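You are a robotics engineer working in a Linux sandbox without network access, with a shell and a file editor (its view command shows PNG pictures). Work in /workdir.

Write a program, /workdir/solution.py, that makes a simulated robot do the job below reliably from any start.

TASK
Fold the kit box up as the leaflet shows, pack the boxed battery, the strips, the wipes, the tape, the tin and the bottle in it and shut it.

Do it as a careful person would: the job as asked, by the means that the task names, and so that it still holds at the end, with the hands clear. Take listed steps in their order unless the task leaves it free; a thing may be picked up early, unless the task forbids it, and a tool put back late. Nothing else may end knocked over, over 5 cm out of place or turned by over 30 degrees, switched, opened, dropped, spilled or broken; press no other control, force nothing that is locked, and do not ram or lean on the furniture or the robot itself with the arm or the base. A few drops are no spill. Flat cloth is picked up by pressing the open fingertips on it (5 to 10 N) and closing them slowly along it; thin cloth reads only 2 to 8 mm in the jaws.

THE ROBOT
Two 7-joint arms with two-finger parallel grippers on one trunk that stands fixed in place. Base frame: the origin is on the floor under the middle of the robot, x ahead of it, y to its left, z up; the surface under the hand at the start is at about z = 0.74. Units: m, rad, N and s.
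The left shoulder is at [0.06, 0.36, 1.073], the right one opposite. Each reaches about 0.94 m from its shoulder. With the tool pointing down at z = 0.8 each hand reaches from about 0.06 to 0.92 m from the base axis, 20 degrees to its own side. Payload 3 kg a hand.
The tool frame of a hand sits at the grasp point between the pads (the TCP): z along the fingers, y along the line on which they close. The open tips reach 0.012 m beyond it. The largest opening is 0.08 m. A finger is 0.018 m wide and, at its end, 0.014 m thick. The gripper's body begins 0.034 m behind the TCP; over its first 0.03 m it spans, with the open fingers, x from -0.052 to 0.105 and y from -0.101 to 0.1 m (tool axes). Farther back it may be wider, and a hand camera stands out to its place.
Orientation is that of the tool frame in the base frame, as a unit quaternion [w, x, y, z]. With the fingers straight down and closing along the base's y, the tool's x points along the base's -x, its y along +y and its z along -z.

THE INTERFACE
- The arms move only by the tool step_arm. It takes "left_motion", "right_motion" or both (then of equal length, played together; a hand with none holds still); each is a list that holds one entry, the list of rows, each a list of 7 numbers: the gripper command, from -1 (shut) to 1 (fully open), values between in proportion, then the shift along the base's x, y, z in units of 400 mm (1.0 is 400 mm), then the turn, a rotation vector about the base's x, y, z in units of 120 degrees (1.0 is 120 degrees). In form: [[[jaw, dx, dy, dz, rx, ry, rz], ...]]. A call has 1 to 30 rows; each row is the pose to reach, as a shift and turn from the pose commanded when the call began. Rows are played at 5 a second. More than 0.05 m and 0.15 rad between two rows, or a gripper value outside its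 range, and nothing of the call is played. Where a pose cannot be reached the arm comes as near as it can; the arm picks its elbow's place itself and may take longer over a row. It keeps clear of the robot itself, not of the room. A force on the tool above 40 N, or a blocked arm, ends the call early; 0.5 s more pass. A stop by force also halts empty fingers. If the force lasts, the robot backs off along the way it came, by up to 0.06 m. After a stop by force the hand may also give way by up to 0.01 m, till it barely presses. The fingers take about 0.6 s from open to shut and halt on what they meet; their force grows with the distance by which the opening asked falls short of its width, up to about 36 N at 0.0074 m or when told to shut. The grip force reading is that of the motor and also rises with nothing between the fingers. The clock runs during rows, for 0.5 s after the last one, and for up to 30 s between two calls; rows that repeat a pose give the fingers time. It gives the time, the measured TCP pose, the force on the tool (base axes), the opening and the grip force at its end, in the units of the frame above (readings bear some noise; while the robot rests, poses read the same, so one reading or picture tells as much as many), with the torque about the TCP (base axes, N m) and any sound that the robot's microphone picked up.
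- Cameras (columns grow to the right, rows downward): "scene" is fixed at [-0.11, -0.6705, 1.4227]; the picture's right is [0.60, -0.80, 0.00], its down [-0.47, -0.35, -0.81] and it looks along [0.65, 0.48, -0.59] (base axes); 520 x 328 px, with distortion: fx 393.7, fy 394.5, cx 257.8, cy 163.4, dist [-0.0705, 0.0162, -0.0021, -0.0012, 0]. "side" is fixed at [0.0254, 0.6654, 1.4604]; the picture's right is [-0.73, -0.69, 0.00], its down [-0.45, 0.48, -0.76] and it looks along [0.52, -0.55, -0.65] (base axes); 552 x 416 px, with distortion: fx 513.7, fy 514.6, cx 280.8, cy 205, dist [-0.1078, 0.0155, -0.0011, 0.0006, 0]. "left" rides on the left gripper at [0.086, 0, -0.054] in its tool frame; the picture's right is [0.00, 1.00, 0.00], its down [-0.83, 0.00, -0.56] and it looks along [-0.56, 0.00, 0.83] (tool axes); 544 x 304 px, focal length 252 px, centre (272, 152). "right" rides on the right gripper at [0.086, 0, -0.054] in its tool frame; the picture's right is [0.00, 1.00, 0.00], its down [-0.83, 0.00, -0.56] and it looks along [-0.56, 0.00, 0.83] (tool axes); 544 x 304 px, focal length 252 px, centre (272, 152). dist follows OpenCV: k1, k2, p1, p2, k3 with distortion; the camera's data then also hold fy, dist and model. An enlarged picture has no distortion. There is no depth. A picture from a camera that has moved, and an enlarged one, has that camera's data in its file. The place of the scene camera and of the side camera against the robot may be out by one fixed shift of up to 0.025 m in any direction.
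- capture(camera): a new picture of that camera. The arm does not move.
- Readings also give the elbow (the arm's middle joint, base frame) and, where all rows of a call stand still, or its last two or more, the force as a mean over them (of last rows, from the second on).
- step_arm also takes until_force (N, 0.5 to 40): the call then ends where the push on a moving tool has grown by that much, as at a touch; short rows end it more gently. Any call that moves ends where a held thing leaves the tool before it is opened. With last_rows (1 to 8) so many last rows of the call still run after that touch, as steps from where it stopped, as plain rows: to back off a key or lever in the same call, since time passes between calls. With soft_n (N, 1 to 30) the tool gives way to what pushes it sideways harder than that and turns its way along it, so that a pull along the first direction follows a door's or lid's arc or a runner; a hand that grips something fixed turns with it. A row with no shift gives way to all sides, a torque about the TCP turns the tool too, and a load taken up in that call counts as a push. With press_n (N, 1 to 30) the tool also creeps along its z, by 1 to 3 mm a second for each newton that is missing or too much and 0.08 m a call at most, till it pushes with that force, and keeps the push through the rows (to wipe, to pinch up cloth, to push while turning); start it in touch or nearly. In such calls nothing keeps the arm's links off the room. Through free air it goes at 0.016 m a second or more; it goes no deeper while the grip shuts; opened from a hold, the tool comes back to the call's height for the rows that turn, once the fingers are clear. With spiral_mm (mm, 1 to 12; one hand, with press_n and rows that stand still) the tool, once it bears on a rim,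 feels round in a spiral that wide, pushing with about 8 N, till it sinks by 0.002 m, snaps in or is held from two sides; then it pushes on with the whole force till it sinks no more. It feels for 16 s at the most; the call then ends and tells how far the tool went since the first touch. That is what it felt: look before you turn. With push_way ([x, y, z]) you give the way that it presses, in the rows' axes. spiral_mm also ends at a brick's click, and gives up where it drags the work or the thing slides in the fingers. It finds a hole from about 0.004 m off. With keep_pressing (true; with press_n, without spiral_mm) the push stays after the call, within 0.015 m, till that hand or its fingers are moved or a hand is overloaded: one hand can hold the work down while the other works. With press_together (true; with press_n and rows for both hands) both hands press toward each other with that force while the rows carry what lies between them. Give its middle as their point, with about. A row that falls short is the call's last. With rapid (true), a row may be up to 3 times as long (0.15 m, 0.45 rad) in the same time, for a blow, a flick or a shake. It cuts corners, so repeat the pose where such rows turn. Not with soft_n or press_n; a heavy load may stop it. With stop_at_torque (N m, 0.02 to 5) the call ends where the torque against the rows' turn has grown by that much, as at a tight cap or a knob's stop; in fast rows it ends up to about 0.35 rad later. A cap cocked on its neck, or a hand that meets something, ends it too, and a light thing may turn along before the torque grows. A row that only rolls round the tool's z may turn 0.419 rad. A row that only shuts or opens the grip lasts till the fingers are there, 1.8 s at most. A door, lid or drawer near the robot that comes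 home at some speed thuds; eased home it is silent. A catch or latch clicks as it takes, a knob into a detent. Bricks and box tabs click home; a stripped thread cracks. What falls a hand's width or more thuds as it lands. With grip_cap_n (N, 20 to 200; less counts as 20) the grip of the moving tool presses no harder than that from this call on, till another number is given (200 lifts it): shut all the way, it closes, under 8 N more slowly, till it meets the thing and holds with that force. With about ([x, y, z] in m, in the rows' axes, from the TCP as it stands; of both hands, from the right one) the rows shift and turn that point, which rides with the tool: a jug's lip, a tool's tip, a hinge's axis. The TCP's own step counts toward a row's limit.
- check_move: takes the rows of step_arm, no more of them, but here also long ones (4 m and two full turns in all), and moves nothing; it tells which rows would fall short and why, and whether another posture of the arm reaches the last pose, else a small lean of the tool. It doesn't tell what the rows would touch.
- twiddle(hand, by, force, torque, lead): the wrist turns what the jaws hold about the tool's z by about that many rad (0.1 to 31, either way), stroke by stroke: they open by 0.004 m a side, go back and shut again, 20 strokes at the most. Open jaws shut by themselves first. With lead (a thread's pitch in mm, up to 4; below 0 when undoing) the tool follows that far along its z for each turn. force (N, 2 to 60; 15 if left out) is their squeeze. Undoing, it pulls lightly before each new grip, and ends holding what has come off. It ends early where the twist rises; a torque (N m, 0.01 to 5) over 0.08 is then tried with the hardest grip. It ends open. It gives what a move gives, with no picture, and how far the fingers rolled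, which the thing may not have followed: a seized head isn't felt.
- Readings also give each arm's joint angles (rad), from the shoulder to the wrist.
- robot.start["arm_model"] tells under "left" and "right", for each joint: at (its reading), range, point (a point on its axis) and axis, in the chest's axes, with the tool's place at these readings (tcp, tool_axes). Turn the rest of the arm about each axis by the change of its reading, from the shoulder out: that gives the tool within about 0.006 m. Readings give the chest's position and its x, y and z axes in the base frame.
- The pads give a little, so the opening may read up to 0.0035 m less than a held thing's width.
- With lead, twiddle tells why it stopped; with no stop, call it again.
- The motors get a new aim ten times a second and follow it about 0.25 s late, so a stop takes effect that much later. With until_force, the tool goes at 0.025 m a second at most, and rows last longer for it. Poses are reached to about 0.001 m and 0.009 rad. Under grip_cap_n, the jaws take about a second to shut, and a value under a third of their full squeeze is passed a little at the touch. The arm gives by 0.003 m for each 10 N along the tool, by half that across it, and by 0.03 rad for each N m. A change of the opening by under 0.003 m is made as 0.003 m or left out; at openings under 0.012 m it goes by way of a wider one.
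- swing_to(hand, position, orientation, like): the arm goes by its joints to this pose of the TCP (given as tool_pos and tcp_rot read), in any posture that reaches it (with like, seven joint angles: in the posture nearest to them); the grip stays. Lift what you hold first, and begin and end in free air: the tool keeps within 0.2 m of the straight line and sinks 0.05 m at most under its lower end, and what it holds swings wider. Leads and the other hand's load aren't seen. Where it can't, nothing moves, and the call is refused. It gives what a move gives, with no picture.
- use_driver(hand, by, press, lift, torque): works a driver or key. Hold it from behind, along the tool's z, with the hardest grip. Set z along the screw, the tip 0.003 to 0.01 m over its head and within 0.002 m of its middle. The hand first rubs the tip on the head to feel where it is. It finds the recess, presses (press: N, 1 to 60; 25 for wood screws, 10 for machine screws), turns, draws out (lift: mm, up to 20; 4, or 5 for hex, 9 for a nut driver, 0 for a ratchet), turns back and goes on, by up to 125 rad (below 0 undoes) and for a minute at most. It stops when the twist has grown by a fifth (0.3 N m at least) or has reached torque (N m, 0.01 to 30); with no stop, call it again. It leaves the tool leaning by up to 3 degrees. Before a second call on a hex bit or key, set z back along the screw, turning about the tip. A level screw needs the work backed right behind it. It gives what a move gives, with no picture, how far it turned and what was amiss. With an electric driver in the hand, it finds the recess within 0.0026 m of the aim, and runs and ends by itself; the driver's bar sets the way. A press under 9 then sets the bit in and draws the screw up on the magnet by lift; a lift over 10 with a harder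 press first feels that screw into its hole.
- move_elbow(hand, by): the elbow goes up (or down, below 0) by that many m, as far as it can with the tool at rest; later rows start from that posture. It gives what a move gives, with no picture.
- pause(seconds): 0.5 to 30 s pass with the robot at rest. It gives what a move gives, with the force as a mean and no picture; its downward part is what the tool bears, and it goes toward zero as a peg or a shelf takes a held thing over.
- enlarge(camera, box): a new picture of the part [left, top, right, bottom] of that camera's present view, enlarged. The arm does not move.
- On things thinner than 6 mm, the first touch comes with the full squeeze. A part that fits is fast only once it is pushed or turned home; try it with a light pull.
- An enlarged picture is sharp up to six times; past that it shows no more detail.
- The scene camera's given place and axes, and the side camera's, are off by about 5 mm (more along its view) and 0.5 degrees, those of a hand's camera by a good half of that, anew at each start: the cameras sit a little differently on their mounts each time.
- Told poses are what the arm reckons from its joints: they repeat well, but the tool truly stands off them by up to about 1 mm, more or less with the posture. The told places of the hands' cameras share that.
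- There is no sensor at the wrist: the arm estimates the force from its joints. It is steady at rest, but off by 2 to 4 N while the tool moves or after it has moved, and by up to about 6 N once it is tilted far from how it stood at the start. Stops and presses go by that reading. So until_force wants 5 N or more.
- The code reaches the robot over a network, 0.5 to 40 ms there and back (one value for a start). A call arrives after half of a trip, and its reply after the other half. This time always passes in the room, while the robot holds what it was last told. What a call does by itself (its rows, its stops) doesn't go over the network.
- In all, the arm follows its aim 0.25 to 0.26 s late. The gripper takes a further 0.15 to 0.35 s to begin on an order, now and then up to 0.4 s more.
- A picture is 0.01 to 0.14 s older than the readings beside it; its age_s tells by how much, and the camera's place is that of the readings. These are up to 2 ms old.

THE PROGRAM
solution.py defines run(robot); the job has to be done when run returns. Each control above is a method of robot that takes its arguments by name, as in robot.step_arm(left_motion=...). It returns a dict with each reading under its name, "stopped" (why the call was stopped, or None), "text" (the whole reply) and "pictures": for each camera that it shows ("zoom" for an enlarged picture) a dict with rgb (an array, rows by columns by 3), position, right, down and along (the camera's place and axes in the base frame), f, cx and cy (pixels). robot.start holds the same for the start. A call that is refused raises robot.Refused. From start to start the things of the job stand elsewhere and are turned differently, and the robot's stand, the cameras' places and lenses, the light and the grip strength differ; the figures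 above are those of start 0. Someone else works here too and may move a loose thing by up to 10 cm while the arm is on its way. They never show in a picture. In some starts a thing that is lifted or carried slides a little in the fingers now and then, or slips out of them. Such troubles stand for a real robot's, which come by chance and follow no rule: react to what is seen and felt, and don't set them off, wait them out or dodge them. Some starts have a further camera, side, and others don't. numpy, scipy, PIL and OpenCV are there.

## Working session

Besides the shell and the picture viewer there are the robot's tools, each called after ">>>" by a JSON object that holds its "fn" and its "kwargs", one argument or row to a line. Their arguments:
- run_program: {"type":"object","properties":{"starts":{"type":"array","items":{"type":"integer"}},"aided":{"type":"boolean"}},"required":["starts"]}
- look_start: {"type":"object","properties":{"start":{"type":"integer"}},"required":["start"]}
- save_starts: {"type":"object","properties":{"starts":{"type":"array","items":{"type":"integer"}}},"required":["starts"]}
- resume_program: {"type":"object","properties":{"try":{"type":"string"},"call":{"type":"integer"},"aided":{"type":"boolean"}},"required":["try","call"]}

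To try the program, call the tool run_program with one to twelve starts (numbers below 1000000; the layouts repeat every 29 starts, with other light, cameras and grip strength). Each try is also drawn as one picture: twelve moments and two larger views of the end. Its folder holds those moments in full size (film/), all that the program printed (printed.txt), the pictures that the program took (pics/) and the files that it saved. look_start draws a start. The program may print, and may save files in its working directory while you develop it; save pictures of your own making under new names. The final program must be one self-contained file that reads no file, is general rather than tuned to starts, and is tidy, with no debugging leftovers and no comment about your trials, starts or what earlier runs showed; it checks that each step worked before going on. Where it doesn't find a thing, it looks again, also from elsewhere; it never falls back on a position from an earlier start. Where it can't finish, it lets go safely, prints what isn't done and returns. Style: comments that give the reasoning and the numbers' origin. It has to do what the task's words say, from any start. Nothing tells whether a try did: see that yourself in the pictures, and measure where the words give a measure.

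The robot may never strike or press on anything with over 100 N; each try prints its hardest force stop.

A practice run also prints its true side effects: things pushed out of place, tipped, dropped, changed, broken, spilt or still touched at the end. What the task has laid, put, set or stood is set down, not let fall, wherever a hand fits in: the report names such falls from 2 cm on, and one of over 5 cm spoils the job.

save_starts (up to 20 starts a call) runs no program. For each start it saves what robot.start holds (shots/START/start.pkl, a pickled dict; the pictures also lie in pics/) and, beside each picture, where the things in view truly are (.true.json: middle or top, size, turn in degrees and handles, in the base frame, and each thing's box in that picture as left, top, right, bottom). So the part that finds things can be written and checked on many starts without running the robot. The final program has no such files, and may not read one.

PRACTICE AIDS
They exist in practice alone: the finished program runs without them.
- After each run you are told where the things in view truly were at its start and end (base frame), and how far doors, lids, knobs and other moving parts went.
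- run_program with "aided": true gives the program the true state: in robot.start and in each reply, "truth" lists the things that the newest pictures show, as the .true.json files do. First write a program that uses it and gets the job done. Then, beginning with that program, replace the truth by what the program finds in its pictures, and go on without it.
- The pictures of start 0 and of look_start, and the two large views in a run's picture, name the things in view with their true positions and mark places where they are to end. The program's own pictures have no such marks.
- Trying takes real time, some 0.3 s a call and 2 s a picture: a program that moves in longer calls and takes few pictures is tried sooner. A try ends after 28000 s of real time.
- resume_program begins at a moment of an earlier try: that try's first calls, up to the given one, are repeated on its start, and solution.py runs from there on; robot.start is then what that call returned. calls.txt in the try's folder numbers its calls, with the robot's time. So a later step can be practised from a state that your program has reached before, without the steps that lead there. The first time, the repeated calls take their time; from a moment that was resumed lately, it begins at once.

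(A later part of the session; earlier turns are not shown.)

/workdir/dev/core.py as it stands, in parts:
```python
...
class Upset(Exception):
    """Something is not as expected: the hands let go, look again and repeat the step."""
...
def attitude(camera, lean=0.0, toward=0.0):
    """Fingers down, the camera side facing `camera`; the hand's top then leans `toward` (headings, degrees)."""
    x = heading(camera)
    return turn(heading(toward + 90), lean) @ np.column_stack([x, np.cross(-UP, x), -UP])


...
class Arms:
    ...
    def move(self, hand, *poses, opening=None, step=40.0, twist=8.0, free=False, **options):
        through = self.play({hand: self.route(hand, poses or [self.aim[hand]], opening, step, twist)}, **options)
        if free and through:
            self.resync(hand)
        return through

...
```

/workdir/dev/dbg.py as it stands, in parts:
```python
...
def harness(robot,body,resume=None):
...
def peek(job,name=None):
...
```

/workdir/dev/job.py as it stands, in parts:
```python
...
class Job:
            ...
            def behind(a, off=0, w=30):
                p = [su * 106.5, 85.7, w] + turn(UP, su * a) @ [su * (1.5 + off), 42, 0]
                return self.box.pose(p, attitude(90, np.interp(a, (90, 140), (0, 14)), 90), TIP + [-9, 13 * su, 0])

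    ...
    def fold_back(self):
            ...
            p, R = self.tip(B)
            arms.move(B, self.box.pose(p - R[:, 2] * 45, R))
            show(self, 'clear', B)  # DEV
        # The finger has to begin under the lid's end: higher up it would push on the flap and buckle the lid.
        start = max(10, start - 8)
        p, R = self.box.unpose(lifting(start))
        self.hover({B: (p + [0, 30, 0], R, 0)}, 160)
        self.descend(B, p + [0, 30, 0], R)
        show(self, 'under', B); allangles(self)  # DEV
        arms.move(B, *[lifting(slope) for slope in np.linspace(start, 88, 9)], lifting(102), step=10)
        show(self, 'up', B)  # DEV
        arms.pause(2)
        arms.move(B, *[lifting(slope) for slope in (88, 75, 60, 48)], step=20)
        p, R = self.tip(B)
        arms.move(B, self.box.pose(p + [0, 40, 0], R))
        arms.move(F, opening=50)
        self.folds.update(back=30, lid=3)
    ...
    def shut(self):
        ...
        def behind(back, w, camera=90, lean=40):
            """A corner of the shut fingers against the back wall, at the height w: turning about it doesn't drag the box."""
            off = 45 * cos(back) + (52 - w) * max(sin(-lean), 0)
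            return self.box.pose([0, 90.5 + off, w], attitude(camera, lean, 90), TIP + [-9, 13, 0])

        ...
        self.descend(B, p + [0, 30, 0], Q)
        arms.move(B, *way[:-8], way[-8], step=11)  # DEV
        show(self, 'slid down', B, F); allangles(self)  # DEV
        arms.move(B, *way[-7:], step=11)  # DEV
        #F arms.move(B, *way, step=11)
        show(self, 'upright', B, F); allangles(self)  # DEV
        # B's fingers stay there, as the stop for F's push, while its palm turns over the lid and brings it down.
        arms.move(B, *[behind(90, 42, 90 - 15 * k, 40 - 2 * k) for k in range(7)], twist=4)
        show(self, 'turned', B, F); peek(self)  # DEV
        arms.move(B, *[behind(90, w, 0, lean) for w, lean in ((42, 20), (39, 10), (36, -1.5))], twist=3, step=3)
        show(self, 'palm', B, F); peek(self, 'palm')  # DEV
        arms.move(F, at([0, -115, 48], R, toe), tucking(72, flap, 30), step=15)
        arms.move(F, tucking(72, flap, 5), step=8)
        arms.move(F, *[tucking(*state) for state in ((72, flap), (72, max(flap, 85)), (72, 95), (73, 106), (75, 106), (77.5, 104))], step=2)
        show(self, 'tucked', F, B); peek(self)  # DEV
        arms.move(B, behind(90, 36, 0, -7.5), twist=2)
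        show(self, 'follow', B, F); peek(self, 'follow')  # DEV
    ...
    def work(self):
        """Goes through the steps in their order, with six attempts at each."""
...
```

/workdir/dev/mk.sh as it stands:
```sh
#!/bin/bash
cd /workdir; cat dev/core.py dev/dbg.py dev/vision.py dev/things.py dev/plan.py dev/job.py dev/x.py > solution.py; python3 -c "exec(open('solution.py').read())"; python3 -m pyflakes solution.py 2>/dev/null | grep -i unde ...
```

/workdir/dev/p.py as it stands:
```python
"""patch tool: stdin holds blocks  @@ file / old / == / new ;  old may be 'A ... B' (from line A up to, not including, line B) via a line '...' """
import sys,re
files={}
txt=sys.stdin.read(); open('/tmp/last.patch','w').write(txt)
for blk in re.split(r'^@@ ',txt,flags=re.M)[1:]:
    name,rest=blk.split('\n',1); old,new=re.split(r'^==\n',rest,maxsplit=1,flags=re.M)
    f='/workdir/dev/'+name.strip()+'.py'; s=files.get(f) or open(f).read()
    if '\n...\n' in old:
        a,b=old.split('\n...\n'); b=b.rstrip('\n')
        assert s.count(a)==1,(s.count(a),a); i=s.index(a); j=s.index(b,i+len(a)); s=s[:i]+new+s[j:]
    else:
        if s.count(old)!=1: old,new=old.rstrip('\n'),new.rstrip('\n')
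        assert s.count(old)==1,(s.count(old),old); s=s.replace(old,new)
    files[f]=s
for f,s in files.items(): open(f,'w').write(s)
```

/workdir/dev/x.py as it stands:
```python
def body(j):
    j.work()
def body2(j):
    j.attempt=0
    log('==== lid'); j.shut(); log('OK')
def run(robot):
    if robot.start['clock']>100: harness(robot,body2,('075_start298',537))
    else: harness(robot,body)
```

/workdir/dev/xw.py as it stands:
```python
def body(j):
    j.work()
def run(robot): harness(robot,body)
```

```bash
cd /workdir; cat runs/077_start298/log.txt | cut -c1-260
```

```text
==== lid
#540 check share 0.75 +-0.7 moved [-0.8, -1.0],0.0 err [0.3, 0.1],-0.2
#545 slid down: t=952 r(-12.3,106.9,34.9) F(1,1,1) op0.0 l(0.4,-97.7,38.0) F(-1,1,0) op0.0 top=91 front=89 back=81 LBe=93 lid=4 RBe=94 Lwing=94 Ls=89
     {'flap': (74.2, 544), 'top': (91.0, 545), 'lid': (3.8, 545), 'front': (89.4, 545), 'Rwing': (88.5, 544), 'Lwing': (93.8, 545), 'Rs': (89.4, 544), 'Ls': (89.4, 545), 'RBe': (94.3, 545), 'LBe': (93.3, 545), 'back': (81.4, 545)}
#547 upright: t=954 r(-12.9,99.1,35.2) F(2,4,-0) op0.0 l(0.2,-98.4,38.2) F(-1,-1,0) op0.0 back=87 lid=1
     {'top': (91.0, 547), 'lid': (1.3, 547), 'front': (89.5, 547), 'Lwing': (93.7, 547), 'Ls': (89.4, 547), 'RBe': (94.3, 547), 'LBe': (93.3, 547), 'back': (86.9, 547)}
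#549 turned: t=960 r(9.1,102.4,35.7) F(2,2,0) op0.0 l(0.1,-98.1,38.4) F(-1,-1,1) op0.0 off(-3,-0,0d,tilt0) back=91 lid=33 Rwing=88 Rs=89
     peek scene {'back': 90.6, 'lid': 33.2, 'Rwing': 88.5}
#552 palm: t=963 r(8.5,103.6,36.7) F(-0,1,1) op0.0 l(0.1,-98.2,38.4) F(-1,-1,1) op0.0 off(-3,-0,0d,tilt0) flap=74 lid=70
     peek scene {'back': 90.6, 'flap': 73.8, 'lid': 69.6, 'Rwing': 88.5}
#559 tucked: t=970 l(0.2,-84.3,57.3) F(0,-0,1) op0.0 r(8.4,103.9,36.4) F(-0,1,-0) op0.0 off(-3,-0,0d,tilt0) flap=103 lid=75
     peek scene {'flap': 103.0, 'back': 89.7, 'lid': 75.4, 'Rwing': 88.5}
#562 follow: t=972 r(8.3,105.7,38.2) F(-1,-1,3) op0.0 l(-0.0,-84.1,57.5) F(1,0,-0) op0.0 off(-3,-0,0d,tilt0) 
     peek scene {'flap': 103.8, 'back': 90.1, 'lid': 75.5, 'Rwing': 88.5}
#568 off flap: t=975 l(0.0,-53.8,101.6) F(-0,-1,1) op0.0 r(8.5,105.8,37.9) F(0,-1,2) op0.0 off(-3,-0,0d,tilt0) flap=94
     peek scene {'back': 90.0, 'flap': 93.5, 'lid': 76.0, 'Rwing': 88.5}
   #571 STOP stopped in row 12 (left hand): the force on the tool passed its limit at 44 N (the readings are from after the stop); the commanded pose is now the measured one
Traceback (most recent call last):
  File "solution.py", line 390, in harness
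    try: body(job)
         ~~~~^^^^^
  File "solution.py", line 1950, in body2
    log('==== lid'); j.shut(); log('OK')
                     ~~~~~~^^
  File "solution.py", line 1851, in shut
    arms.move(F, *[at([0, -66, h], Q, heel) for h in (80, 53)], step=2.5)
    ~~~~~~~~~^^^^^^^^^^^^^^^^^^^^^^^^^^^^^^^^^^^^^^^^^^^^^^^^^^^^^^^^^^^^
  File "solution.py", line 237, in move
    through = self.play({hand: self.route(hand, poses or [self.aim[hand]], opening, step, twist)}, **options)
  File "solution.py", line 230, in play
    raise Upset(why)
<run_path>.Upset: stopped in row 12 (left hand): the force on the tool passed its limit at 44 N (the readings are from after the stop); the commanded pose is now the measured one
```

```bash
cd /workdir; python3 dev/p.py <<'E'
@@ job
((42, 20), (39, 10), (36, -1.5))]
==
((42, 20), (39, 10), (36, -4))]
@@ job
        arms.move(B, behind(90, 36, 0, -7.5), twist=2)
==
        arms.move(B, behind(90, 36, 0, -13), twist=2)
@@ job
        arms.move(F, at(p + [0, -20, 45], Q), at([0, -62, 98], Q, heel), step=15)
==
        Q = attitude(-90, 33, -90)
        arms.move(F, at(p + [0, -20, 45], Q), at([0, -62, 98], Q, heel), step=15)
E
bash dev/mk.sh
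```

```text
05:35:06
```

>>> {"fn": "resume_program", "kwargs": {
  "try": "075_start298",
  "call": 537,
  "aided": true
}}

```text
start 298: the program ran to its end; ended at 1008 s after 48 calls; force stops 0; side effects: none; picture: runs/078_start298/film.png
truly, at the start (base frame, m): kit box middle [0.549, 0.063, 0.741], turned 160.0 degrees; boxed battery middle [0.433, 0.406, 0.748], turned -141.0 degrees; kit box inside top [0.548, 0.061, 0.743], turned 160.0 degrees; strips middle [0.693, -0.464, 0.748], turned 87.0 degrees; wipes middle [0.812, 0.311, 0.749], turned -90.0 degrees; tape middle [0.525, -0.369, 0.75], turned 156.0 degrees; tin middle [0.378, 0.248, 0.749], turned -166.0 degrees; bottle middle [0.757, -0.341, 0.749], turned 87.0 degrees; kit box wall top middle [0.597, 0.197, 0.741], turned to -0.0 degrees (shut 90.0, open 0.0); kit box inner wall middle [0.607, 0.223, 0.741], turned to -0.0 degrees (shut 90.0, open 0.0); kit box front wall middle [0.588, 0.17, 0.741], turned to -0.0 degrees (shut 90.0, open 0.0); kit box left lid wing middle [0.585, -0.192, 0.741], turned to 0.0 degrees (shut 90.0, open 0.0); kit box left front ear middle [0.712, 0.125, 0.741], turned to -0.0 degrees (shut 90.0, open 0.0); kit box lid flap middle [0.436, -0.245, 0.741], turned to 0.0 degrees (shut 90.0, open 0.0); kit box right front ear middle [0.464, 0.216, 0.741], turned to -0.0 degrees (shut 90.0, open 0.0); kit box lid middle [0.472, -0.147, 0.741], turned to 0.0 degrees (shut 90.0, open 0.0)
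truly, at the end (base frame, m): kit box middle [0.534, 0.037, 0.741], turned -180.0 degrees; boxed battery middle [0.573, 0.062, 0.751], turned 180.0 degrees; kit box inside top [0.534, 0.035, 0.743], turned -180.0 degrees; strips middle [0.539, -0.004, 0.751], turned 90.0 degrees; wipes middle [0.488, 0.031, 0.752], turned 0.0 degrees; tape middle [0.481, 0.083, 0.753], turned -115.0 degrees; tin middle [0.48, -0.021, 0.752], turned 104.0 degrees; bottle middle [0.594, -0.003, 0.752], turned 89.0 degrees; kit box wall top middle [0.533, 0.123, 0.791], turned to 90.9 degrees (shut 90.0, open 0.0); kit box lid flap middle [0.533, 0.115, 0.77], turned to 87.4 degrees (shut 90.0, open 0.0); kit box front wall middle [0.533, 0.126, 0.767], turned to 89.4 degrees (shut 90.0, open 0.0); kit box inner wall middle [0.533, 0.119, 0.767], turned to 88.3 degrees (shut 90.0, open 0.0); kit box right lid wing middle [0.431, 0.033, 0.772], turned to 88.5 degrees (shut 90.0, open 0.0); kit box lid middle [0.534, 0.03, 0.791], turned to 92.4 degrees (shut 90.0, open 0.0); kit box right side middle [0.427, 0.037, 0.767], turned to 89.4 degrees (shut 90.0, open 0.0); kit box right back ear middle [0.455, -0.048, 0.767], turned to 92.1 degrees (shut 90.0, open 0.0)
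truly, parts that move: kit box wall top turns from 90 (shut) to 0 (open) degrees: -0 at the start, -0 to 91 on the way, 90.9 at the end; kit box inner wall turns from 90 (shut) to 0 (open) degrees: -0 at the start, -0 to 88.3 on the way, 88.3 at the end; kit box front wall turns from 90 (shut) to 0 (open) degrees: -0 at the start, -0 to 89.5 on the way, 89.4 at the end; kit box left lid wing turns from 90 (shut) to 0 (open) degrees: 0 at the start, 0 to 93.8 on the way, 93.7 at the end; kit box left front ear turns from 90 (shut) to 0 (open) degrees: -0 at the start, -0 to -0 on the way, -0 at the end; kit box lid flap turns from 90 (shut) to 0 (open) degrees: 0 at the start, 0 to 105 on the way, 87.4 at the end; kit box right front ear turns from 90 (shut) to 0 (open) degrees: -0 at the start, -0 to -0 on the way, -0 at the end; kit box lid turns from 90 (shut) to 0 (open) degrees: 0 at the start, -0.3 to 92.4 on the way, 92.4 at the end
```

```bash
cd /workdir; cat runs/078_start298/log.txt | cut -c1-260
```

```text
==== lid
#540 check share 0.79 +-0.7 moved [-0.7, -0.6],0.1 err [0.4, 0.5],-0.1
#545 slid down: t=952 r(-11.8,106.2,34.6) F(1,1,-0) op0.0 l(0.4,-97.7,38.2) F(-1,1,0) op0.0 top=91 front=89 back=81 LBe=93 lid=4 RBe=94 Lwing=94 Ls=89
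     {'flap': (74.2, 544), 'top': (91.0, 545), 'lid': (3.9, 545), 'front': (89.4, 545), 'Rwing': (88.5, 544), 'Lwing': (93.7, 545), 'Rs': (89.4, 544), 'Ls': (89.4, 545), 'RBe': (94.3, 545), 'LBe': (93.3, 545), 'back': (81.4, 545)}
#547 upright: t=954 r(-12.4,99.5,36.2) F(1,4,-1) op0.0 l(-0.0,-98.2,38.2) F(-0,-1,0) op0.0 back=86 lid=1
     {'top': (91.0, 547), 'lid': (1.4, 547), 'front': (89.5, 547), 'Lwing': (93.7, 547), 'Ls': (89.4, 547), 'RBe': (94.3, 547), 'LBe': (93.3, 547), 'back': (86.5, 547)}
#549 turned: t=960 r(8.6,102.2,35.9) F(1,1,2) op0.0 l(0.1,-97.8,38.4) F(0,-1,1) op0.0 off(-2,-1,0d,tilt0) back=91 lid=34 Rwing=88 Rs=89
     peek scene {'back': 90.6, 'lid': 34.0, 'Rwing': 88.5}
#552 palm: t=963 r(8.8,104.2,36.8) F(-0,1,1) op0.0 l(0.1,-98.1,38.4) F(0,-2,1) op0.0 off(-2,-1,0d,tilt0) flap=74 lid=72
     peek scene {'back': 90.6, 'flap': 73.8, 'lid': 72.3, 'Rwing': 88.5}
#559 tucked: t=971 l(0.1,-84.5,57.1) F(1,-1,1) op0.0 r(9.0,104.7,36.6) F(0,2,-1) op0.0 off(-2,-1,0d,tilt0) flap=104 lid=78
     peek scene {'flap': 103.5, 'back': 89.6, 'lid': 78.1, 'Rwing': 88.5}
#562 follow: t=972 r(8.7,106.4,40.6) F(-0,2,5) op0.0 l(0.5,-85.1,56.5) F(0,-2,-2) op0.0 off(-2,-1,0d,tilt0) lid=80
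     peek scene {'flap': 105.0, 'back': 90.3, 'lid': 79.8, 'Rwing': 88.5}
#568 off flap: t=976 l(-0.2,-54.1,102.9) F(1,-1,1) op0.0 r(8.8,106.6,38.9) F(0,1,2) op0.0 off(-2,-1,0d,tilt0) flap=95 lid=82
     peek scene {'back': 90.1, 'flap': 95.1, 'lid': 82.3, 'Rwing': 88.5}
#571 pressed: t=980 l(-0.3,-59.1,58.3) F(-0,2,1) op0.0 r(8.8,106.7,38.7) F(0,0,1) op0.0 off(-2,-1,0d,tilt0) flap=90 lid=90
   unwound left [ 2.4  0.5 -2.   2.4  0.5  1.2  0.1] [ 0.6 -0.2 -0.1  2.4  0.1  1.1  0.4]
#585 inspect share 0.98 +-0.4 moved [-1.1, -0.2],0.5 err [1.3, 0.3],-0.1 inner=92/88 near wing=96/88 lid=89/92
lid slope 180.0 0.97
OK
```

```bash
cd /workdir; sed -i "s/; peek(self, '[a-z]*')//; s/; peek(self)//; s/; allangles(self)  # DEV/  # DEV/" dev/job.py; sed -i 's/behind(90, 36, 0, -13)/behind(90, 36, 0, -12.5)/' dev/job.py
cat > dev/x.py <<'E'
def body(j):
    j.work()
def body2(j):
    global show
    aborts=['palm','tucked','off flap']; old=show
    def show(job,tag,*h):
        old(job,tag,*h)
        if tag in('slid down','upright','turned','palm','off flap'): peek(job)
        if aborts and tag==aborts[0]:
            aborts.pop(0); raise Upset('forced')
    j.work()
def run(robot):
    if robot.start['clock']>100: harness(robot,body2,('075_start298',537))
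    else: harness(robot,body)
E
bash dev/mk.sh
```

```text
05:38:41
```

>>> {"fn": "resume_program", "kwargs": {
  "try": "075_start298",
  "call": 537,
  "aided": true
}}

```text
start 298: the program ran to its end; ended at 1153 s after 143 calls; force stops 0; side effects: none; picture: runs/079_start298/film.png
truly, at the start (base frame, m): kit box middle [0.549, 0.063, 0.741], turned 160.0 degrees; boxed battery middle [0.433, 0.406, 0.748], turned -141.0 degrees; kit box inside top [0.548, 0.061, 0.743], turned 160.0 degrees; strips middle [0.693, -0.464, 0.748], turned 87.0 degrees; wipes middle [0.812, 0.311, 0.749], turned -90.0 degrees; tape middle [0.525, -0.369, 0.75], turned 156.0 degrees; tin middle [0.378, 0.248, 0.749], turned -166.0 degrees; bottle middle [0.757, -0.341, 0.749], turned 87.0 degrees; kit box wall top middle [0.597, 0.197, 0.741], turned to -0.0 degrees (shut 90.0, open 0.0); kit box inner wall middle [0.607, 0.223, 0.741], turned to -0.0 degrees (shut 90.0, open 0.0); kit box front wall middle [0.588, 0.17, 0.741], turned to -0.0 degrees (shut 90.0, open 0.0); kit box left lid wing middle [0.585, -0.192, 0.741], turned to 0.0 degrees (shut 90.0, open 0.0); kit box left front ear middle [0.712, 0.125, 0.741], turned to -0.0 degrees (shut 90.0, open 0.0); kit box lid flap middle [0.436, -0.245, 0.741], turned to 0.0 degrees (shut 90.0, open 0.0); kit box right front ear middle [0.464, 0.216, 0.741], turned to -0.0 degrees (shut 90.0, open 0.0); kit box lid middle [0.472, -0.147, 0.741], turned to 0.0 degrees (shut 90.0, open 0.0)
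truly, at the end (base frame, m): kit box middle [0.533, 0.043, 0.741], turned 180.0 degrees; boxed battery middle [0.573, 0.067, 0.751], turned 179.0 degrees; kit box inside top [0.533, 0.041, 0.743], turned 180.0 degrees; strips middle [0.539, 0.001, 0.751], turned 90.0 degrees; wipes middle [0.488, 0.037, 0.752], turned 0.0 degrees; tape middle [0.481, 0.089, 0.753], turned -115.0 degrees; tin middle [0.479, -0.016, 0.752], turned 104.0 degrees; bottle middle [0.593, 0.001, 0.752], turned 88.0 degrees; kit box wall top middle [0.534, 0.129, 0.792], turned to 90.4 degrees (shut 90.0, open 0.0); kit box lid flap middle [0.533, 0.12, 0.773], turned to 87.8 degrees (shut 90.0, open 0.0); kit box right lid wing middle [0.431, 0.04, 0.773], turned to 88.5 degrees (shut 90.0, open 0.0); kit box front wall middle [0.534, 0.132, 0.767], turned to 89.4 degrees (shut 90.0, open 0.0); kit box inner wall middle [0.533, 0.125, 0.767], turned to 88.8 degrees (shut 90.0, open 0.0); kit box lid middle [0.533, 0.035, 0.793], turned to 91.7 degrees (shut 90.0, open 0.0); kit box right side middle [0.426, 0.043, 0.767], turned to 89.3 degrees (shut 90.0, open 0.0); kit box right back ear middle [0.454, -0.043, 0.767], turned to 90.0 degrees (shut 90.0, open 0.0)
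truly, parts that move: kit box wall top turns from 90 (shut) to 0 (open) degrees: -0 at the start, -0 to 91 on the way, 90.4 at the end; kit box inner wall turns from 90 (shut) to 0 (open) degrees: -0 at the start, -0 to 88.8 on the way, 88.8 at the end; kit box front wall turns from 90 (shut) to 0 (open) degrees: -0 at the start, -0 to 89.5 on the way, 89.4 at the end; kit box left lid wing turns from 90 (shut) to 0 (open) degrees: 0 at the start, 0 to 93.8 on the way, 93.6 at the end; kit box left front ear turns from 90 (shut) to 0 (open) degrees: -0 at the start, -0 to -0 on the way, -0 at the end; kit box lid flap turns from 90 (shut) to 0 (open) degrees: 0 at the start, 0 to 106.3 on the way, 87.8 at the end; kit box right front ear turns from 90 (shut) to 0 (open) degrees: -0 at the start, -0 to -0 on the way, -0 at the end; kit box lid turns from 90 (shut) to 0 (open) degrees: 0 at the start, -0.2 to 91.7 on the way, 91.7 at the end
```

```bash
cd /workdir; cat runs/079_start298/log.txt | cut -c1-200
```

```text
==== lid #537 t=932
plan [531.  36.] 180 [] -10.0
#540 check share 0.73 +-0.8 moved [-0.9, -1.1],0.0 err [0.2, 0.0],-0.2
#545 slid down: t=953 r(-12.3,106.6,34.4) F(-0,2,-1) op0.0 l(-0.1,-97.3,38.2) F(0,-1,0) op0.0 top=91 front=89 back=81 LBe=93 lid=4 RBe=94 Lwing=94 Ls=89
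     peek scene {'back': 81.4, 'lid': 3.9, 'Lwing': 93.8}
#548 upright: t=954 r(-12.3,99.6,36.1) F(0,3,-2) op0.0 l(-0.1,-98.0,38.2) F(0,-3,0) op0.0 back=86 lid=1
     peek scene {'back': 86.4, 'lid': 1.4, 'Lwing': 93.7}
#551 turned: t=961 r(8.9,102.4,36.4) F(0,3,2) op0.0 l(-0.1,-97.7,38.4) F(-0,-3,0) op0.0 off(-2,-0,0d,tilt0) back=91 lid=33 Rwing=88 Rs=89
     peek scene {'back': 90.6, 'lid': 33.4, 'Rwing': 88.5}
#554 palm: t=964 r(8.7,104.2,36.9) F(-0,0,1) op0.0 l(-0.1,-97.8,38.4) F(0,-3,1) op0.0 off(-2,-0,0d,tilt0) flap=74 lid=72
     peek scene {'back': 90.6, 'flap': 73.8, 'lid': 72.5, 'Rwing': 88.5}
!!!! UPSET Upset('forced') ['shut', 'show']
==== lid #556 t=964
#563 inspect share 0.98 +-0.5 moved [-1.4, 0.3],0.7 err [0.8, 0.4],0.2 inner=92/89 flap=76/70 near wing=96/88 back=50 lid=34/36
lid slope 183.5 0.09
plan [533.  37.] 180 [] -10.0
#566 check share 0.52 +-1.1 moved [-0.5, -0.9],0.2 err [0.3, -0.5],0.2
!!!! UPSET Upset('the box has moved') ['shut', 'check']
==== lid #566 t=979
#573 inspect share 0.98 +-0.5 moved [0.1, 0.1],-0.0 err [0.8, 0.4],0.2 inner=92/89 flap=75/70 near wing=96/88
lid slope 183.5 0.1
plan [533.  37.] 180 [] -10.0
#576 check share 0.60 +-1.1 moved [-0.8, -1.0],0.1 err [-0.0, -0.6],0.1
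#580 slid down: t=1006 r(-11.5,130.9,27.4) F(-0,1,-1) op0.0 l(0.3,-97.7,38.7) F(-2,-1,1) op0.0 back=50 lid=37
     peek scene {'back': 49.6, 'lid': 36.6, 'Lwing': 93.7, 'Rwing': 88.5}
#583 upright: t=1008 r(-11.9,99.0,36.7) F(1,2,-1) op0.0 l(0.2,-98.3,38.8) F(-3,-3,1) op0.0 back=87
     peek scene {'back': 86.9, 'lid': 36.0, 'Lwing': 93.7}
#586 turned: t=1015 r(9.0,102.8,36.3) F(1,2,-3) op0.0 l(0.2,-98.2,38.9) F(-3,-4,-0) op0.0 back=89
     peek scene {'back': 88.7, 'lid': 36.7, 'Rwing': 88.5}
#589 palm: t=1018 r(8.4,104.6,38.2) F(-1,-0,0) op0.0 l(0.2,-98.1,38.8) F(-3,-2,0) op0.0 back=91 flap=70 lid=72
     peek scene {'back': 90.6, 'flap': 70.3, 'lid': 72.0, 'Rwing': 88.5}
#594 tucked: t=1025 l(0.2,-84.3,59.1) F(-1,-1,1) op0.0 r(8.7,104.8,37.9) F(-0,1,0) op0.0 flap=103 lid=77
!!!! UPSET Upset('forced') ['shut', 'show']
==== lid #595 t=1025
#602 inspect share 0.99 +-0.5 moved [1.2, -2.2],-0.7 err [1.2, 0.3],-0.1 inner=92/89 near wing=96/88 back=51 lid=42/43
lid slope 185.5 0.02
plan [533.  40.] 180 [] -10.0
#605 check share 0.67 +-1.3 moved [-0.8, -1.1],0.3 err [0.4, -0.8],0.2
#609 slid down: t=1050 r(-11.1,131.1,26.3) F(1,-0,-0) op0.0 l(0.1,-97.1,37.8) F(-1,0,1) op0.0 back=50 lid=43 RBe=92
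     peek scene {'back': 50.3, 'lid': 43.4, 'Lwing': 93.7, 'Rwing': 88.5}
#612 upright: t=1052 r(-11.7,98.7,35.7) F(1,3,0) op0.0 l(0.1,-97.5,37.9) F(-1,-1,1) op0.0 back=89 flap=74
     peek scene {'back': 88.7, 'lid': 42.5, 'Lwing': 93.7, 'flap': 74.5}
#615 turned: t=1058 r(9.3,102.3,34.9) F(-0,2,-1) op0.0 l(0.1,-97.5,37.9) F(-1,-1,1) op0.0 
     peek scene {'back': 89.9, 'lid': 42.5, 'flap': 74.5, 'Rwing': 88.5}
#618 palm: t=1062 r(9.0,104.6,36.2) F(-1,0,1) op0.0 l(0.1,-97.4,37.8) F(-0,-1,1) op0.0 back=91 lid=73
     peek scene {'back': 90.6, 'flap': 74.4, 'lid': 72.9, 'Rwing': 88.5, 'Lwing': 93.7}
#623 tucked: t=1069 l(0.0,-84.0,56.9) F(0,-3,-1) op0.0 r(9.0,104.9,35.7) F(-1,2,1) op0.0 flap=104 lid=78
#625 follow: t=1071 r(9.2,106.3,39.5) F(-2,2,4) op0.0 l(-0.1,-84.2,56.2) F(-1,-3,-3) op0.0 flap=106
#628 off flap: t=1074 l(-0.0,-54.5,101.9) F(-1,0,-1) op0.0 r(9.1,106.5,38.2) F(-0,1,3) op0.0 flap=96 lid=82
     peek scene {'back': 90.5, 'flap': 95.7, 'lid': 81.7, 'Lwing': 93.6, 'Rwing': 88.5}
!!!! UPSET Upset('forced') ['shut', 'show']
==== lid #630 t=1074
#637 inspect share 0.98 +-0.5 moved [1.1, 0.0],-0.1 err [0.6, 0.2],0.3 near back ear=95/90 inner=92/89 near wing=96/88 back=53 lid=48/49
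lid slope 180.5 0.17
plan [532.  41.] 180 [] -10.0
#640 check share 0.75 +-1.2 moved [-0.6, -1.3],0.1 err [-0.0, -1.1],0.2
#644 slid down: t=1098 r(-12.4,130.6,27.1) F(1,1,-1) op0.0 l(0.1,-97.5,39.5) F(-1,1,0) op0.0 back=52 LBe=89 lid=49 RBe=90
     peek scene {'back': 51.5, 'lid': 48.6, 'Lwing': 93.6, 'Rwing': 88.5}
#647 upright: t=1100 r(-11.8,98.6,36.4) F(2,3,-0) op0.0 l(0.1,-97.8,39.5) F(-1,-1,0) op0.0 back=88 flap=74
     peek scene {'back': 88.5, 'lid': 47.9, 'flap': 74.4, 'Lwing': 93.6}
#650 turned: t=1106 r(9.1,102.3,35.6) F(1,1,-3) op0.0 l(0.2,-97.9,39.6) F(-1,-1,0) op0.0 back=90
     peek scene {'back': 90.1, 'lid': 47.9, 'flap': 74.4, 'Rwing': 88.5}
#653 palm: t=1109 r(8.8,104.8,37.7) F(0,-0,2) op0.0 l(0.2,-97.7,39.5) F(-1,-0,1) op0.0 lid=73
     peek scene {'back': 90.5, 'flap': 74.4, 'lid': 73.0, 'Rwing': 88.5, 'Lwing': 93.6}
#658 tucked: t=1116 l(-0.1,-83.5,57.9) F(-1,-1,1) op0.0 r(9.2,104.7,37.7) F(0,-1,1) op0.0 flap=104
#660 follow: t=1118 r(8.7,106.7,40.6) F(2,3,3) op0.0 l(0.1,-84.6,57.7) F(-1,-2,0) op0.0 lid=82
#663 off flap: t=1121 l(-0.2,-54.6,102.8) F(-1,1,-0) op0.0 r(8.8,106.5,39.8) F(1,-0,2) op0.0 flap=95
     peek scene {'back': 89.8, 'flap': 94.9, 'lid': 82.0, 'Lwing': 93.6, 'Rwing': 88.5}
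#666 pressed: t=1126 l(0.4,-58.3,58.4) F(-1,-0,1) op0.0 r(8.8,106.5,39.3) F(1,1,1) op0.0 flap=90 lid=90
   unwound left [ 2.4  0.5 -2.   2.4  0.5  1.2  0.1] [ 0.6 -0.2 -0.1  2.4  0.1  1.1  0.4]
#680 inspect share 0.99 +-0.4 moved [0.8, -0.1],-0.2 err [0.8, 0.8],-0.1 near back ear=95/90 inner=92/89 near wing=96/88 lid=90/92
lid slope 179.0 0.98
```

```bash
cd /workdir; for f in runs/07[0-5]_start*/log.txt; do awk '/^====/{step=$2" "$3} / check share/{print $4, step, $7, $9}' $f; done | sort -n | head -40; for f in runs/07[0-5]_start*/log.txt; do grep -c ' check share' $f; done | paste -sd+ | bc
```

```text
0.58 near front [4.2, err
0.59 far side [0.4, err
0.60 near front [0.7, err
0.62 lid #583 [0.8, err
0.63 near front [1.4, err
0.65 near wing [-0.2, err
0.67 near back [2.5, err
0.68 front #271 [1.5, err
0.68 near back [1.5, err
0.69 far side [0.2, err
0.70 far front [-0.8, err
0.71 far side [-0.5, err
0.71 front #142 [0.1, err
0.71 near front [0.9, err
0.71 near front [1.2, err
0.72 front #182 [-0.3, err
0.72 near back [-1.7, err
0.72 near back [0.3, err
0.73 front #228 [0.4, err
0.74 far front [-2.3, err
0.74 far front [-3.8, err
0.74 front #166 [0.2, err
0.74 lid #611 [0.5, err
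0.74 lid #640 [0.5, err
0.75 front #142 [-0.1, err
0.75 near back [-0.4, err
0.75 near back [0.4, err
0.75 near back [1.1, err
0.75 near front [0.2, err
0.75 near front [0.7, err
0.75 near front [0.8, err
0.76 back #317 [-0.2, err
0.76 far front [-0.2, err
0.76 far front [-2.4, err
0.76 near back [-0.6, err
0.76 near back [0.6, err
0.77 back #289 [0.1, err
0.77 far wing [-0.9, err
0.77 near front [0.6, err
0.77 near front [0.7, errbash: bc: command not found
```

```bash
cd /workdir; python3 dev/p.py <<'E'
@@ job
        if fit.share < 0.55:
==
        if fit.share < (0.4 if self.attempt else 0.55):
@@ job
for h in (80, 53)], step=2.5)
==
for h in (80, 52)], step=2.5)
E
cp dev/xw.py dev/x.py; bash dev/mk.sh; cp dev/job.py dev/job_v4.py
```

```text
05:47:27
```

>>> {"fn": "run_program", "kwargs": {
  "starts": [310,311,312,313,314,315,316,317,318,354,356,364],
  "aided": true
}}

```text
start 310: the program ran to its end; ended at 947 s after 595 calls; force stops 3, the hardest at 40 N; side effects: none; picture: runs/080_start310/film.png
truly, at the start (base frame, m): kit box middle [0.523, 0.017, 0.741], turned -171.0 degrees; boxed battery middle [0.409, 0.316, 0.748], turned 124.0 degrees; kit box inside top [0.523, 0.015, 0.743], turned -171.0 degrees; strips middle [0.534, -0.42, 0.748], turned 76.0 degrees; wipes middle [0.623, 0.318, 0.749], turned 34.0 degrees; tape middle [0.384, -0.314, 0.75], turned -172.0 degrees; tin middle [0.521, 0.334, 0.749], turned 56.0 degrees; bottle middle [0.439, -0.364, 0.749], turned 90.0 degrees; kit box lid flap middle [0.574, -0.307, 0.741], turned to 0.0 degrees (shut 90.0, open 0.0); kit box lid middle [0.558, -0.204, 0.741], turned to 0.0 degrees (shut 90.0, open 0.0); kit box right lid wing middle [0.439, -0.226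, 0.741], turned to 0.0 degrees (shut 90.0, open 0.0); kit box left lid wing middle [0.679, -0.188, 0.741], turned to 0.0 degrees (shut 90.0, open 0.0); kit box wall top middle [0.501, 0.158, 0.741], turned to -0.0 degrees (shut 90.0, open 0.0); kit box front wall middle [0.505, 0.13, 0.741], turned to -0.0 degrees (shut 90.0, open 0.0); kit box inner wall middle [0.496, 0.185, 0.741], turned to -0.0 degrees (shut 90.0, open 0.0); kit box left front ear middle [0.635, 0.151, 0.741], turned to -0.0 degrees (shut 90.0, open 0.0)
truly, at the end (base frame, m): kit box middle [0.507, 0.049, 0.741], turned -179.0 degrees; boxed battery middle [0.544, 0.076, 0.751], turned -179.0 degrees; kit box inside top [0.507, 0.047, 0.743], turned -179.0 degrees; strips middle [0.513, 0.009, 0.751], turned 92.0 degrees; wipes middle [0.457, 0.042, 0.752], turned 2.0 degrees; tape middle [0.453, 0.094, 0.753], turned -95.0 degrees; tin middle [0.454, -0.01, 0.752], turned -31.0 degrees; bottle middle [0.568, 0.015, 0.752], turned -88.0 degrees; kit box wall top middle [0.504, 0.135, 0.791], turned to 90.7 degrees (shut 90.0, open 0.0); kit box right front ear middle [0.427, 0.133, 0.767], turned to 89.6 degrees (shut 90.0, open 0.0); kit box lid flap middle [0.505, 0.127, 0.769], turned to 87.4 degrees (shut 90.0, open 0.0); kit box front wall middle [0.504, 0.138, 0.767], turned to 89.4 degrees (shut 90.0, open 0.0); kit box inner wall middle [0.505, 0.131, 0.767], turned to 88.5 degrees (shut 90.0, open 0.0); kit box right lid wing middle [0.405, 0.043, 0.771], turned to 90.0 degrees (shut 90.0, open 0.0); kit box lid middle [0.507, 0.042, 0.791], turned to 92.4 degrees (shut 90.0, open 0.0); kit box right side middle [0.4, 0.046, 0.767], turned to 89.4 degrees (shut 90.0, open 0.0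)
truly, parts that move: kit box lid flap turns from 90 (shut) to 0 (open) degrees: 0 at the start, 0 to 126.9 on the way, 87.4 at the end; kit box lid turns from 90 (shut) to 0 (open) degrees: 0 at the start, -0.1 to 92.4 on the way, 92.4 at the end; kit box right lid wing turns from 90 (shut) to 0 (open) degrees: 0 at the start, -0.1 to 164.9 on the way, 90 at the end; kit box left lid wing turns from 90 (shut) to 0 (open) degrees: 0 at the start, 0 to 160.4 on the way, 94.5 at the end; kit box wall top turns from 90 (shut) to 0 (open) degrees: -0 at the start, -0.2 to 97.8 on the way, 90.7 at the end; kit box front wall turns from 90 (shut) to 0 (open) degrees: -0 at the start, -0.7 to 90.7 on the way, 89.4 at the end; kit box inner wall turns from 90 (shut) to 0 (open) degrees: -0 at the start, -3.3 to 108.7 on the way, 88.5 at the end; kit box left front ear turns from 90 (shut) to 0 (open) degrees: -0 at the start, -22.5 to 150.7 on the way, 89.6 at the end

start 311: the program ran to its end; ended at 944 s after 586 calls; force stops 0; side effects: none; picture: runs/080_start311/film.png
truly, at the start (base frame, m): kit box middle [0.62, -0.005, 0.741], turned -161.0 degrees; boxed battery middle [0.463, 0.497, 0.748], turned -86.0 degrees; kit box inside top [0.62, -0.006, 0.743], turned -161.0 degrees; strips middle [0.451, -0.364, 0.748], turned 74.0 degrees; wipes middle [0.755, 0.345, 0.749], turned 163.0 degrees; tape middle [0.669, -0.463, 0.75], turned 81.0 degrees; tin middle [0.573, 0.367, 0.749], turned -37.0 degrees; bottle middle [0.481, -0.251, 0.749], turned -62.0 degrees; kit box inner wall middle [0.564, 0.157, 0.741], turned to -0.0 degrees (shut 90.0, open 0.0); kit box wall top middle [0.573, 0.13, 0.741], turned to -0.0 degrees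 (shut 90.0, open 0.0); kit box right lid wing middle [0.579, -0.258, 0.741], turned to 0.0 degrees (shut 90.0, open 0.0); kit box right back ear middle [0.533, -0.155, 0.741], turned to 0.0 degrees (shut 90.0, open 0.0); kit box front wall middle [0.582, 0.103, 0.741], turned to -0.0 degrees (shut 90.0, open 0.0); kit box left front ear middle [0.706, 0.147, 0.741], turned to -0.0 degrees (shut 90.0, open 0.0); kit box lid middle [0.693, -0.215, 0.741], turned to 0.0 degrees (shut 90.0, open 0.0); kit box back wall middle [0.657, -0.112, 0.741], turned to -0.0 degrees (shut 90.0, open 0.0)
truly, at the end (base frame, m): kit box middle [0.56, 0.116, 0.741], turned -170.0 degrees; boxed battery middle [0.594, 0.147, 0.751], turned 10.0 degrees; kit box inside top [0.561, 0.114, 0.743], turned -170.0 degrees; strips middle [0.572, 0.077, 0.751], turned 100.0 degrees; wipes middle [0.512, 0.1, 0.752], turned -170.0 degrees; tape middle [0.5, 0.152, 0.753], turned -180.0 degrees; tin middle [0.517, 0.05, 0.752], turned -117.0 degrees; bottle middle [0.626, 0.085, 0.752], turned 100.0 degrees; kit box wall top middle [0.546, 0.2, 0.792], turned to 89.6 degrees (shut 90.0, open 0.0); kit box right front ear middle [0.469, 0.187, 0.767], turned to 89.6 degrees (shut 90.0, open 0.0); kit box lid flap middle [0.547, 0.192, 0.773], turned to 88.2 degrees (shut 90.0, open 0.0); kit box right lid wing middle [0.46, 0.095, 0.773], turned to 87.8 degrees (shut 90.0, open 0.0); kit box front wall middle [0.545, 0.204, 0.767], turned to 89.4 degrees (shut 90.0, open 0.0); kit box inner wall middle [0.546, 0.197, 0.767], turned to 89.6 degrees (shut 90.0, open 0.0); kit box lid middle [0.561, 0.109, 0.793], turned to 91.4 degrees (shut 90.0, open 0.0); kit box right side middle [0.455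, 0.097, 0.767], turned to 89.3 degrees (shut 90.0, open 0.0)
truly, parts that move: kit box inner wall turns from 90 (shut) to 0 (open) degrees: -0 at the start, -2.8 to 104.6 on the way, 89.6 at the end; kit box wall top turns from 90 (shut) to 0 (open) degrees: -0 at the start, -0.1 to 97.8 on the way, 89.6 at the end; kit box right lid wing turns from 90 (shut) to 0 (open) degrees: 0 at the start, -0.1 to 162.3 on the way, 87.8 at the end; kit box right back ear turns from 90 (shut) to 0 (open) degrees: 0 at the start, -38.4 to 160.5 on the way, 91.8 at the end; kit box front wall turns from 90 (shut) to 0 (open) degrees: -0 at the start, -3.1 to 91.9 on the way, 89.4 at the end; kit box left front ear turns from 90 (shut) to 0 (open) degrees: -0 at the start, -22.6 to 150.9 on the way, 89.6 at the end; kit box lid turns from 90 (shut) to 0 (open) degrees: 0 at the start, -0.8 to 91.4 on the way, 91.4 at the end; kit box back wall turns from 90 (shut) to 0 (open) degrees: -0 at the start, -1.2 to 90.6 on the way, 87.7 at the end

start 312: the program ran to its end; ended at 990 s after 630 calls; force stops 1, the hardest at 40 N; side effects: none; picture: runs/080_start312/film.png
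truly, at the start (base frame, m): kit box middle [0.55, 0.13, 0.741], turned 142.0 degrees; boxed battery middle [0.643, 0.358, 0.748], turned -24.0 degrees; kit box inside top [0.549, 0.129, 0.743], turned 142.0 degrees; strips middle [0.551, -0.254, 0.748], turned -170.0 degrees; wipes middle [0.849, 0.234, 0.749], turned 141.0 degrees; tape middle [0.504, -0.382, 0.75], turned -46.0 degrees; tin middle [0.811, 0.398, 0.749], turned 88.0 degrees; bottle middle [0.473, -0.239, 0.749], turned -91.0 degrees; kit box left lid wing middle [0.506, -0.123, 0.741], turned to 0.0 degrees (shut 90.0, open 0.0); kit box left back ear middle [0.584, -0.04, 0.741], turned to 0.0 degrees (shut 90.0, open 0.0); kit box right front ear middle [0.516, 0.302, 0.741], turned to 0.0 degrees (shut 90.0, open 0.0); kit box right side middle [0.446, 0.211, 0.741], turned to 0.0 degrees (shut 90.0, open 0.0); kit box front wall middle [0.62, 0.221, 0.741], turned to -0.0 degrees (shut 90.0, open 0.0); kit box wall top middle [0.637, 0.243, 0.741], turned to -0.0 degrees (shut 90.0, open 0.0); kit box lid middle [0.413, -0.046, 0.741], turned to 0.0 degrees (shut 90.0, open 0.0); kit box inner wall middle [0.654, 0.265, 0.741], turned to -0.0 degrees (shut 90.0, open 0.0)
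truly, at the end (base frame, m): kit box middle [0.503, 0.147, 0.741], turned -180.0 degrees; boxed battery middle [0.545, 0.173, 0.751], turned 0.0 degrees; kit box inside top [0.503, 0.145, 0.743], turned -180.0 degrees; strips middle [0.508, 0.107, 0.751], turned -89.0 degrees; wipes middle [0.451, 0.141, 0.752], turned -179.0 degrees; tape middle [0.449, 0.194, 0.753], turned 45.0 degrees; tin middle [0.451, 0.089, 0.752], turned -1.0 degrees; bottle middle [0.562, 0.112, 0.752], turned -89.0 degrees; kit box wall top middle [0.502, 0.233, 0.792], turned to 90.5 degrees (shut 90.0, open 0.0); kit box right front ear middle [0.425, 0.232, 0.767], turned to 89.6 degrees (shut 90.0, open 0.0); kit box lid flap middle [0.502, 0.225, 0.772], turned to 87.9 degrees (shut 90.0, open 0.0); kit box front wall middle [0.502, 0.236, 0.767], turned to 89.4 degrees (shut 90.0, open 0.0); kit box right lid wing middle [0.4, 0.143, 0.773], turned to 88.4 degrees (shut 90.0, open 0.0); kit box inner wall middle [0.502, 0.229, 0.767], turned to 88.7 degrees (shut 90.0, open 0.0); kit box lid middle [0.503, 0.14, 0.792], turned to 91.8 degrees (shut 90.0, open 0.0); kit box right side middle [0.396, 0.146, 0.767], turned to 89.4 degrees (shut 90.0, open 0.0)
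truly, parts that move: kit box left lid wing turns from 90 (shut) to 0 (open) degrees: 0 at the start, -0.1 to 159.6 on the way, 93.8 at the end; kit box left back ear turns from 90 (shut) to 0 (open) degrees: 0 at the start, -9.3 to 157.1 on the way, 92.6 at the end; kit box right front ear turns from 90 (shut) to 0 (open) degrees: 0 at the start, -43.1 to 149.6 on the way, 89.6 at the end; kit box right side turns from 90 (shut) to 0 (open) degrees: 0 at the start, 0 to 150.4 on the way, 89.4 at the end; kit box front wall turns from 90 (shut) to 0 (open) degrees: -0 at the start, -0.1 to 90.6 on the way, 89.4 at the end; kit box wall top turns from 90 (shut) to 0 (open) degrees: -0 at the start, -0.3 to 97.9 on the way, 90.5 at the end; kit box lid turns from 90 (shut) to 0 (open) degrees: 0 at the start, -0.1 to 91.8 on the way, 91.8 at the end; kit box inner wall turns from 90 (shut) to 0 (open) degrees: -0 at the start, -2.7 to 108.8 on the way, 88.7 at the end

start 313: the program ran to its end; ended at 920 s after 582 calls; force stops 0; side effects: none; picture: runs/080_start313/film.png
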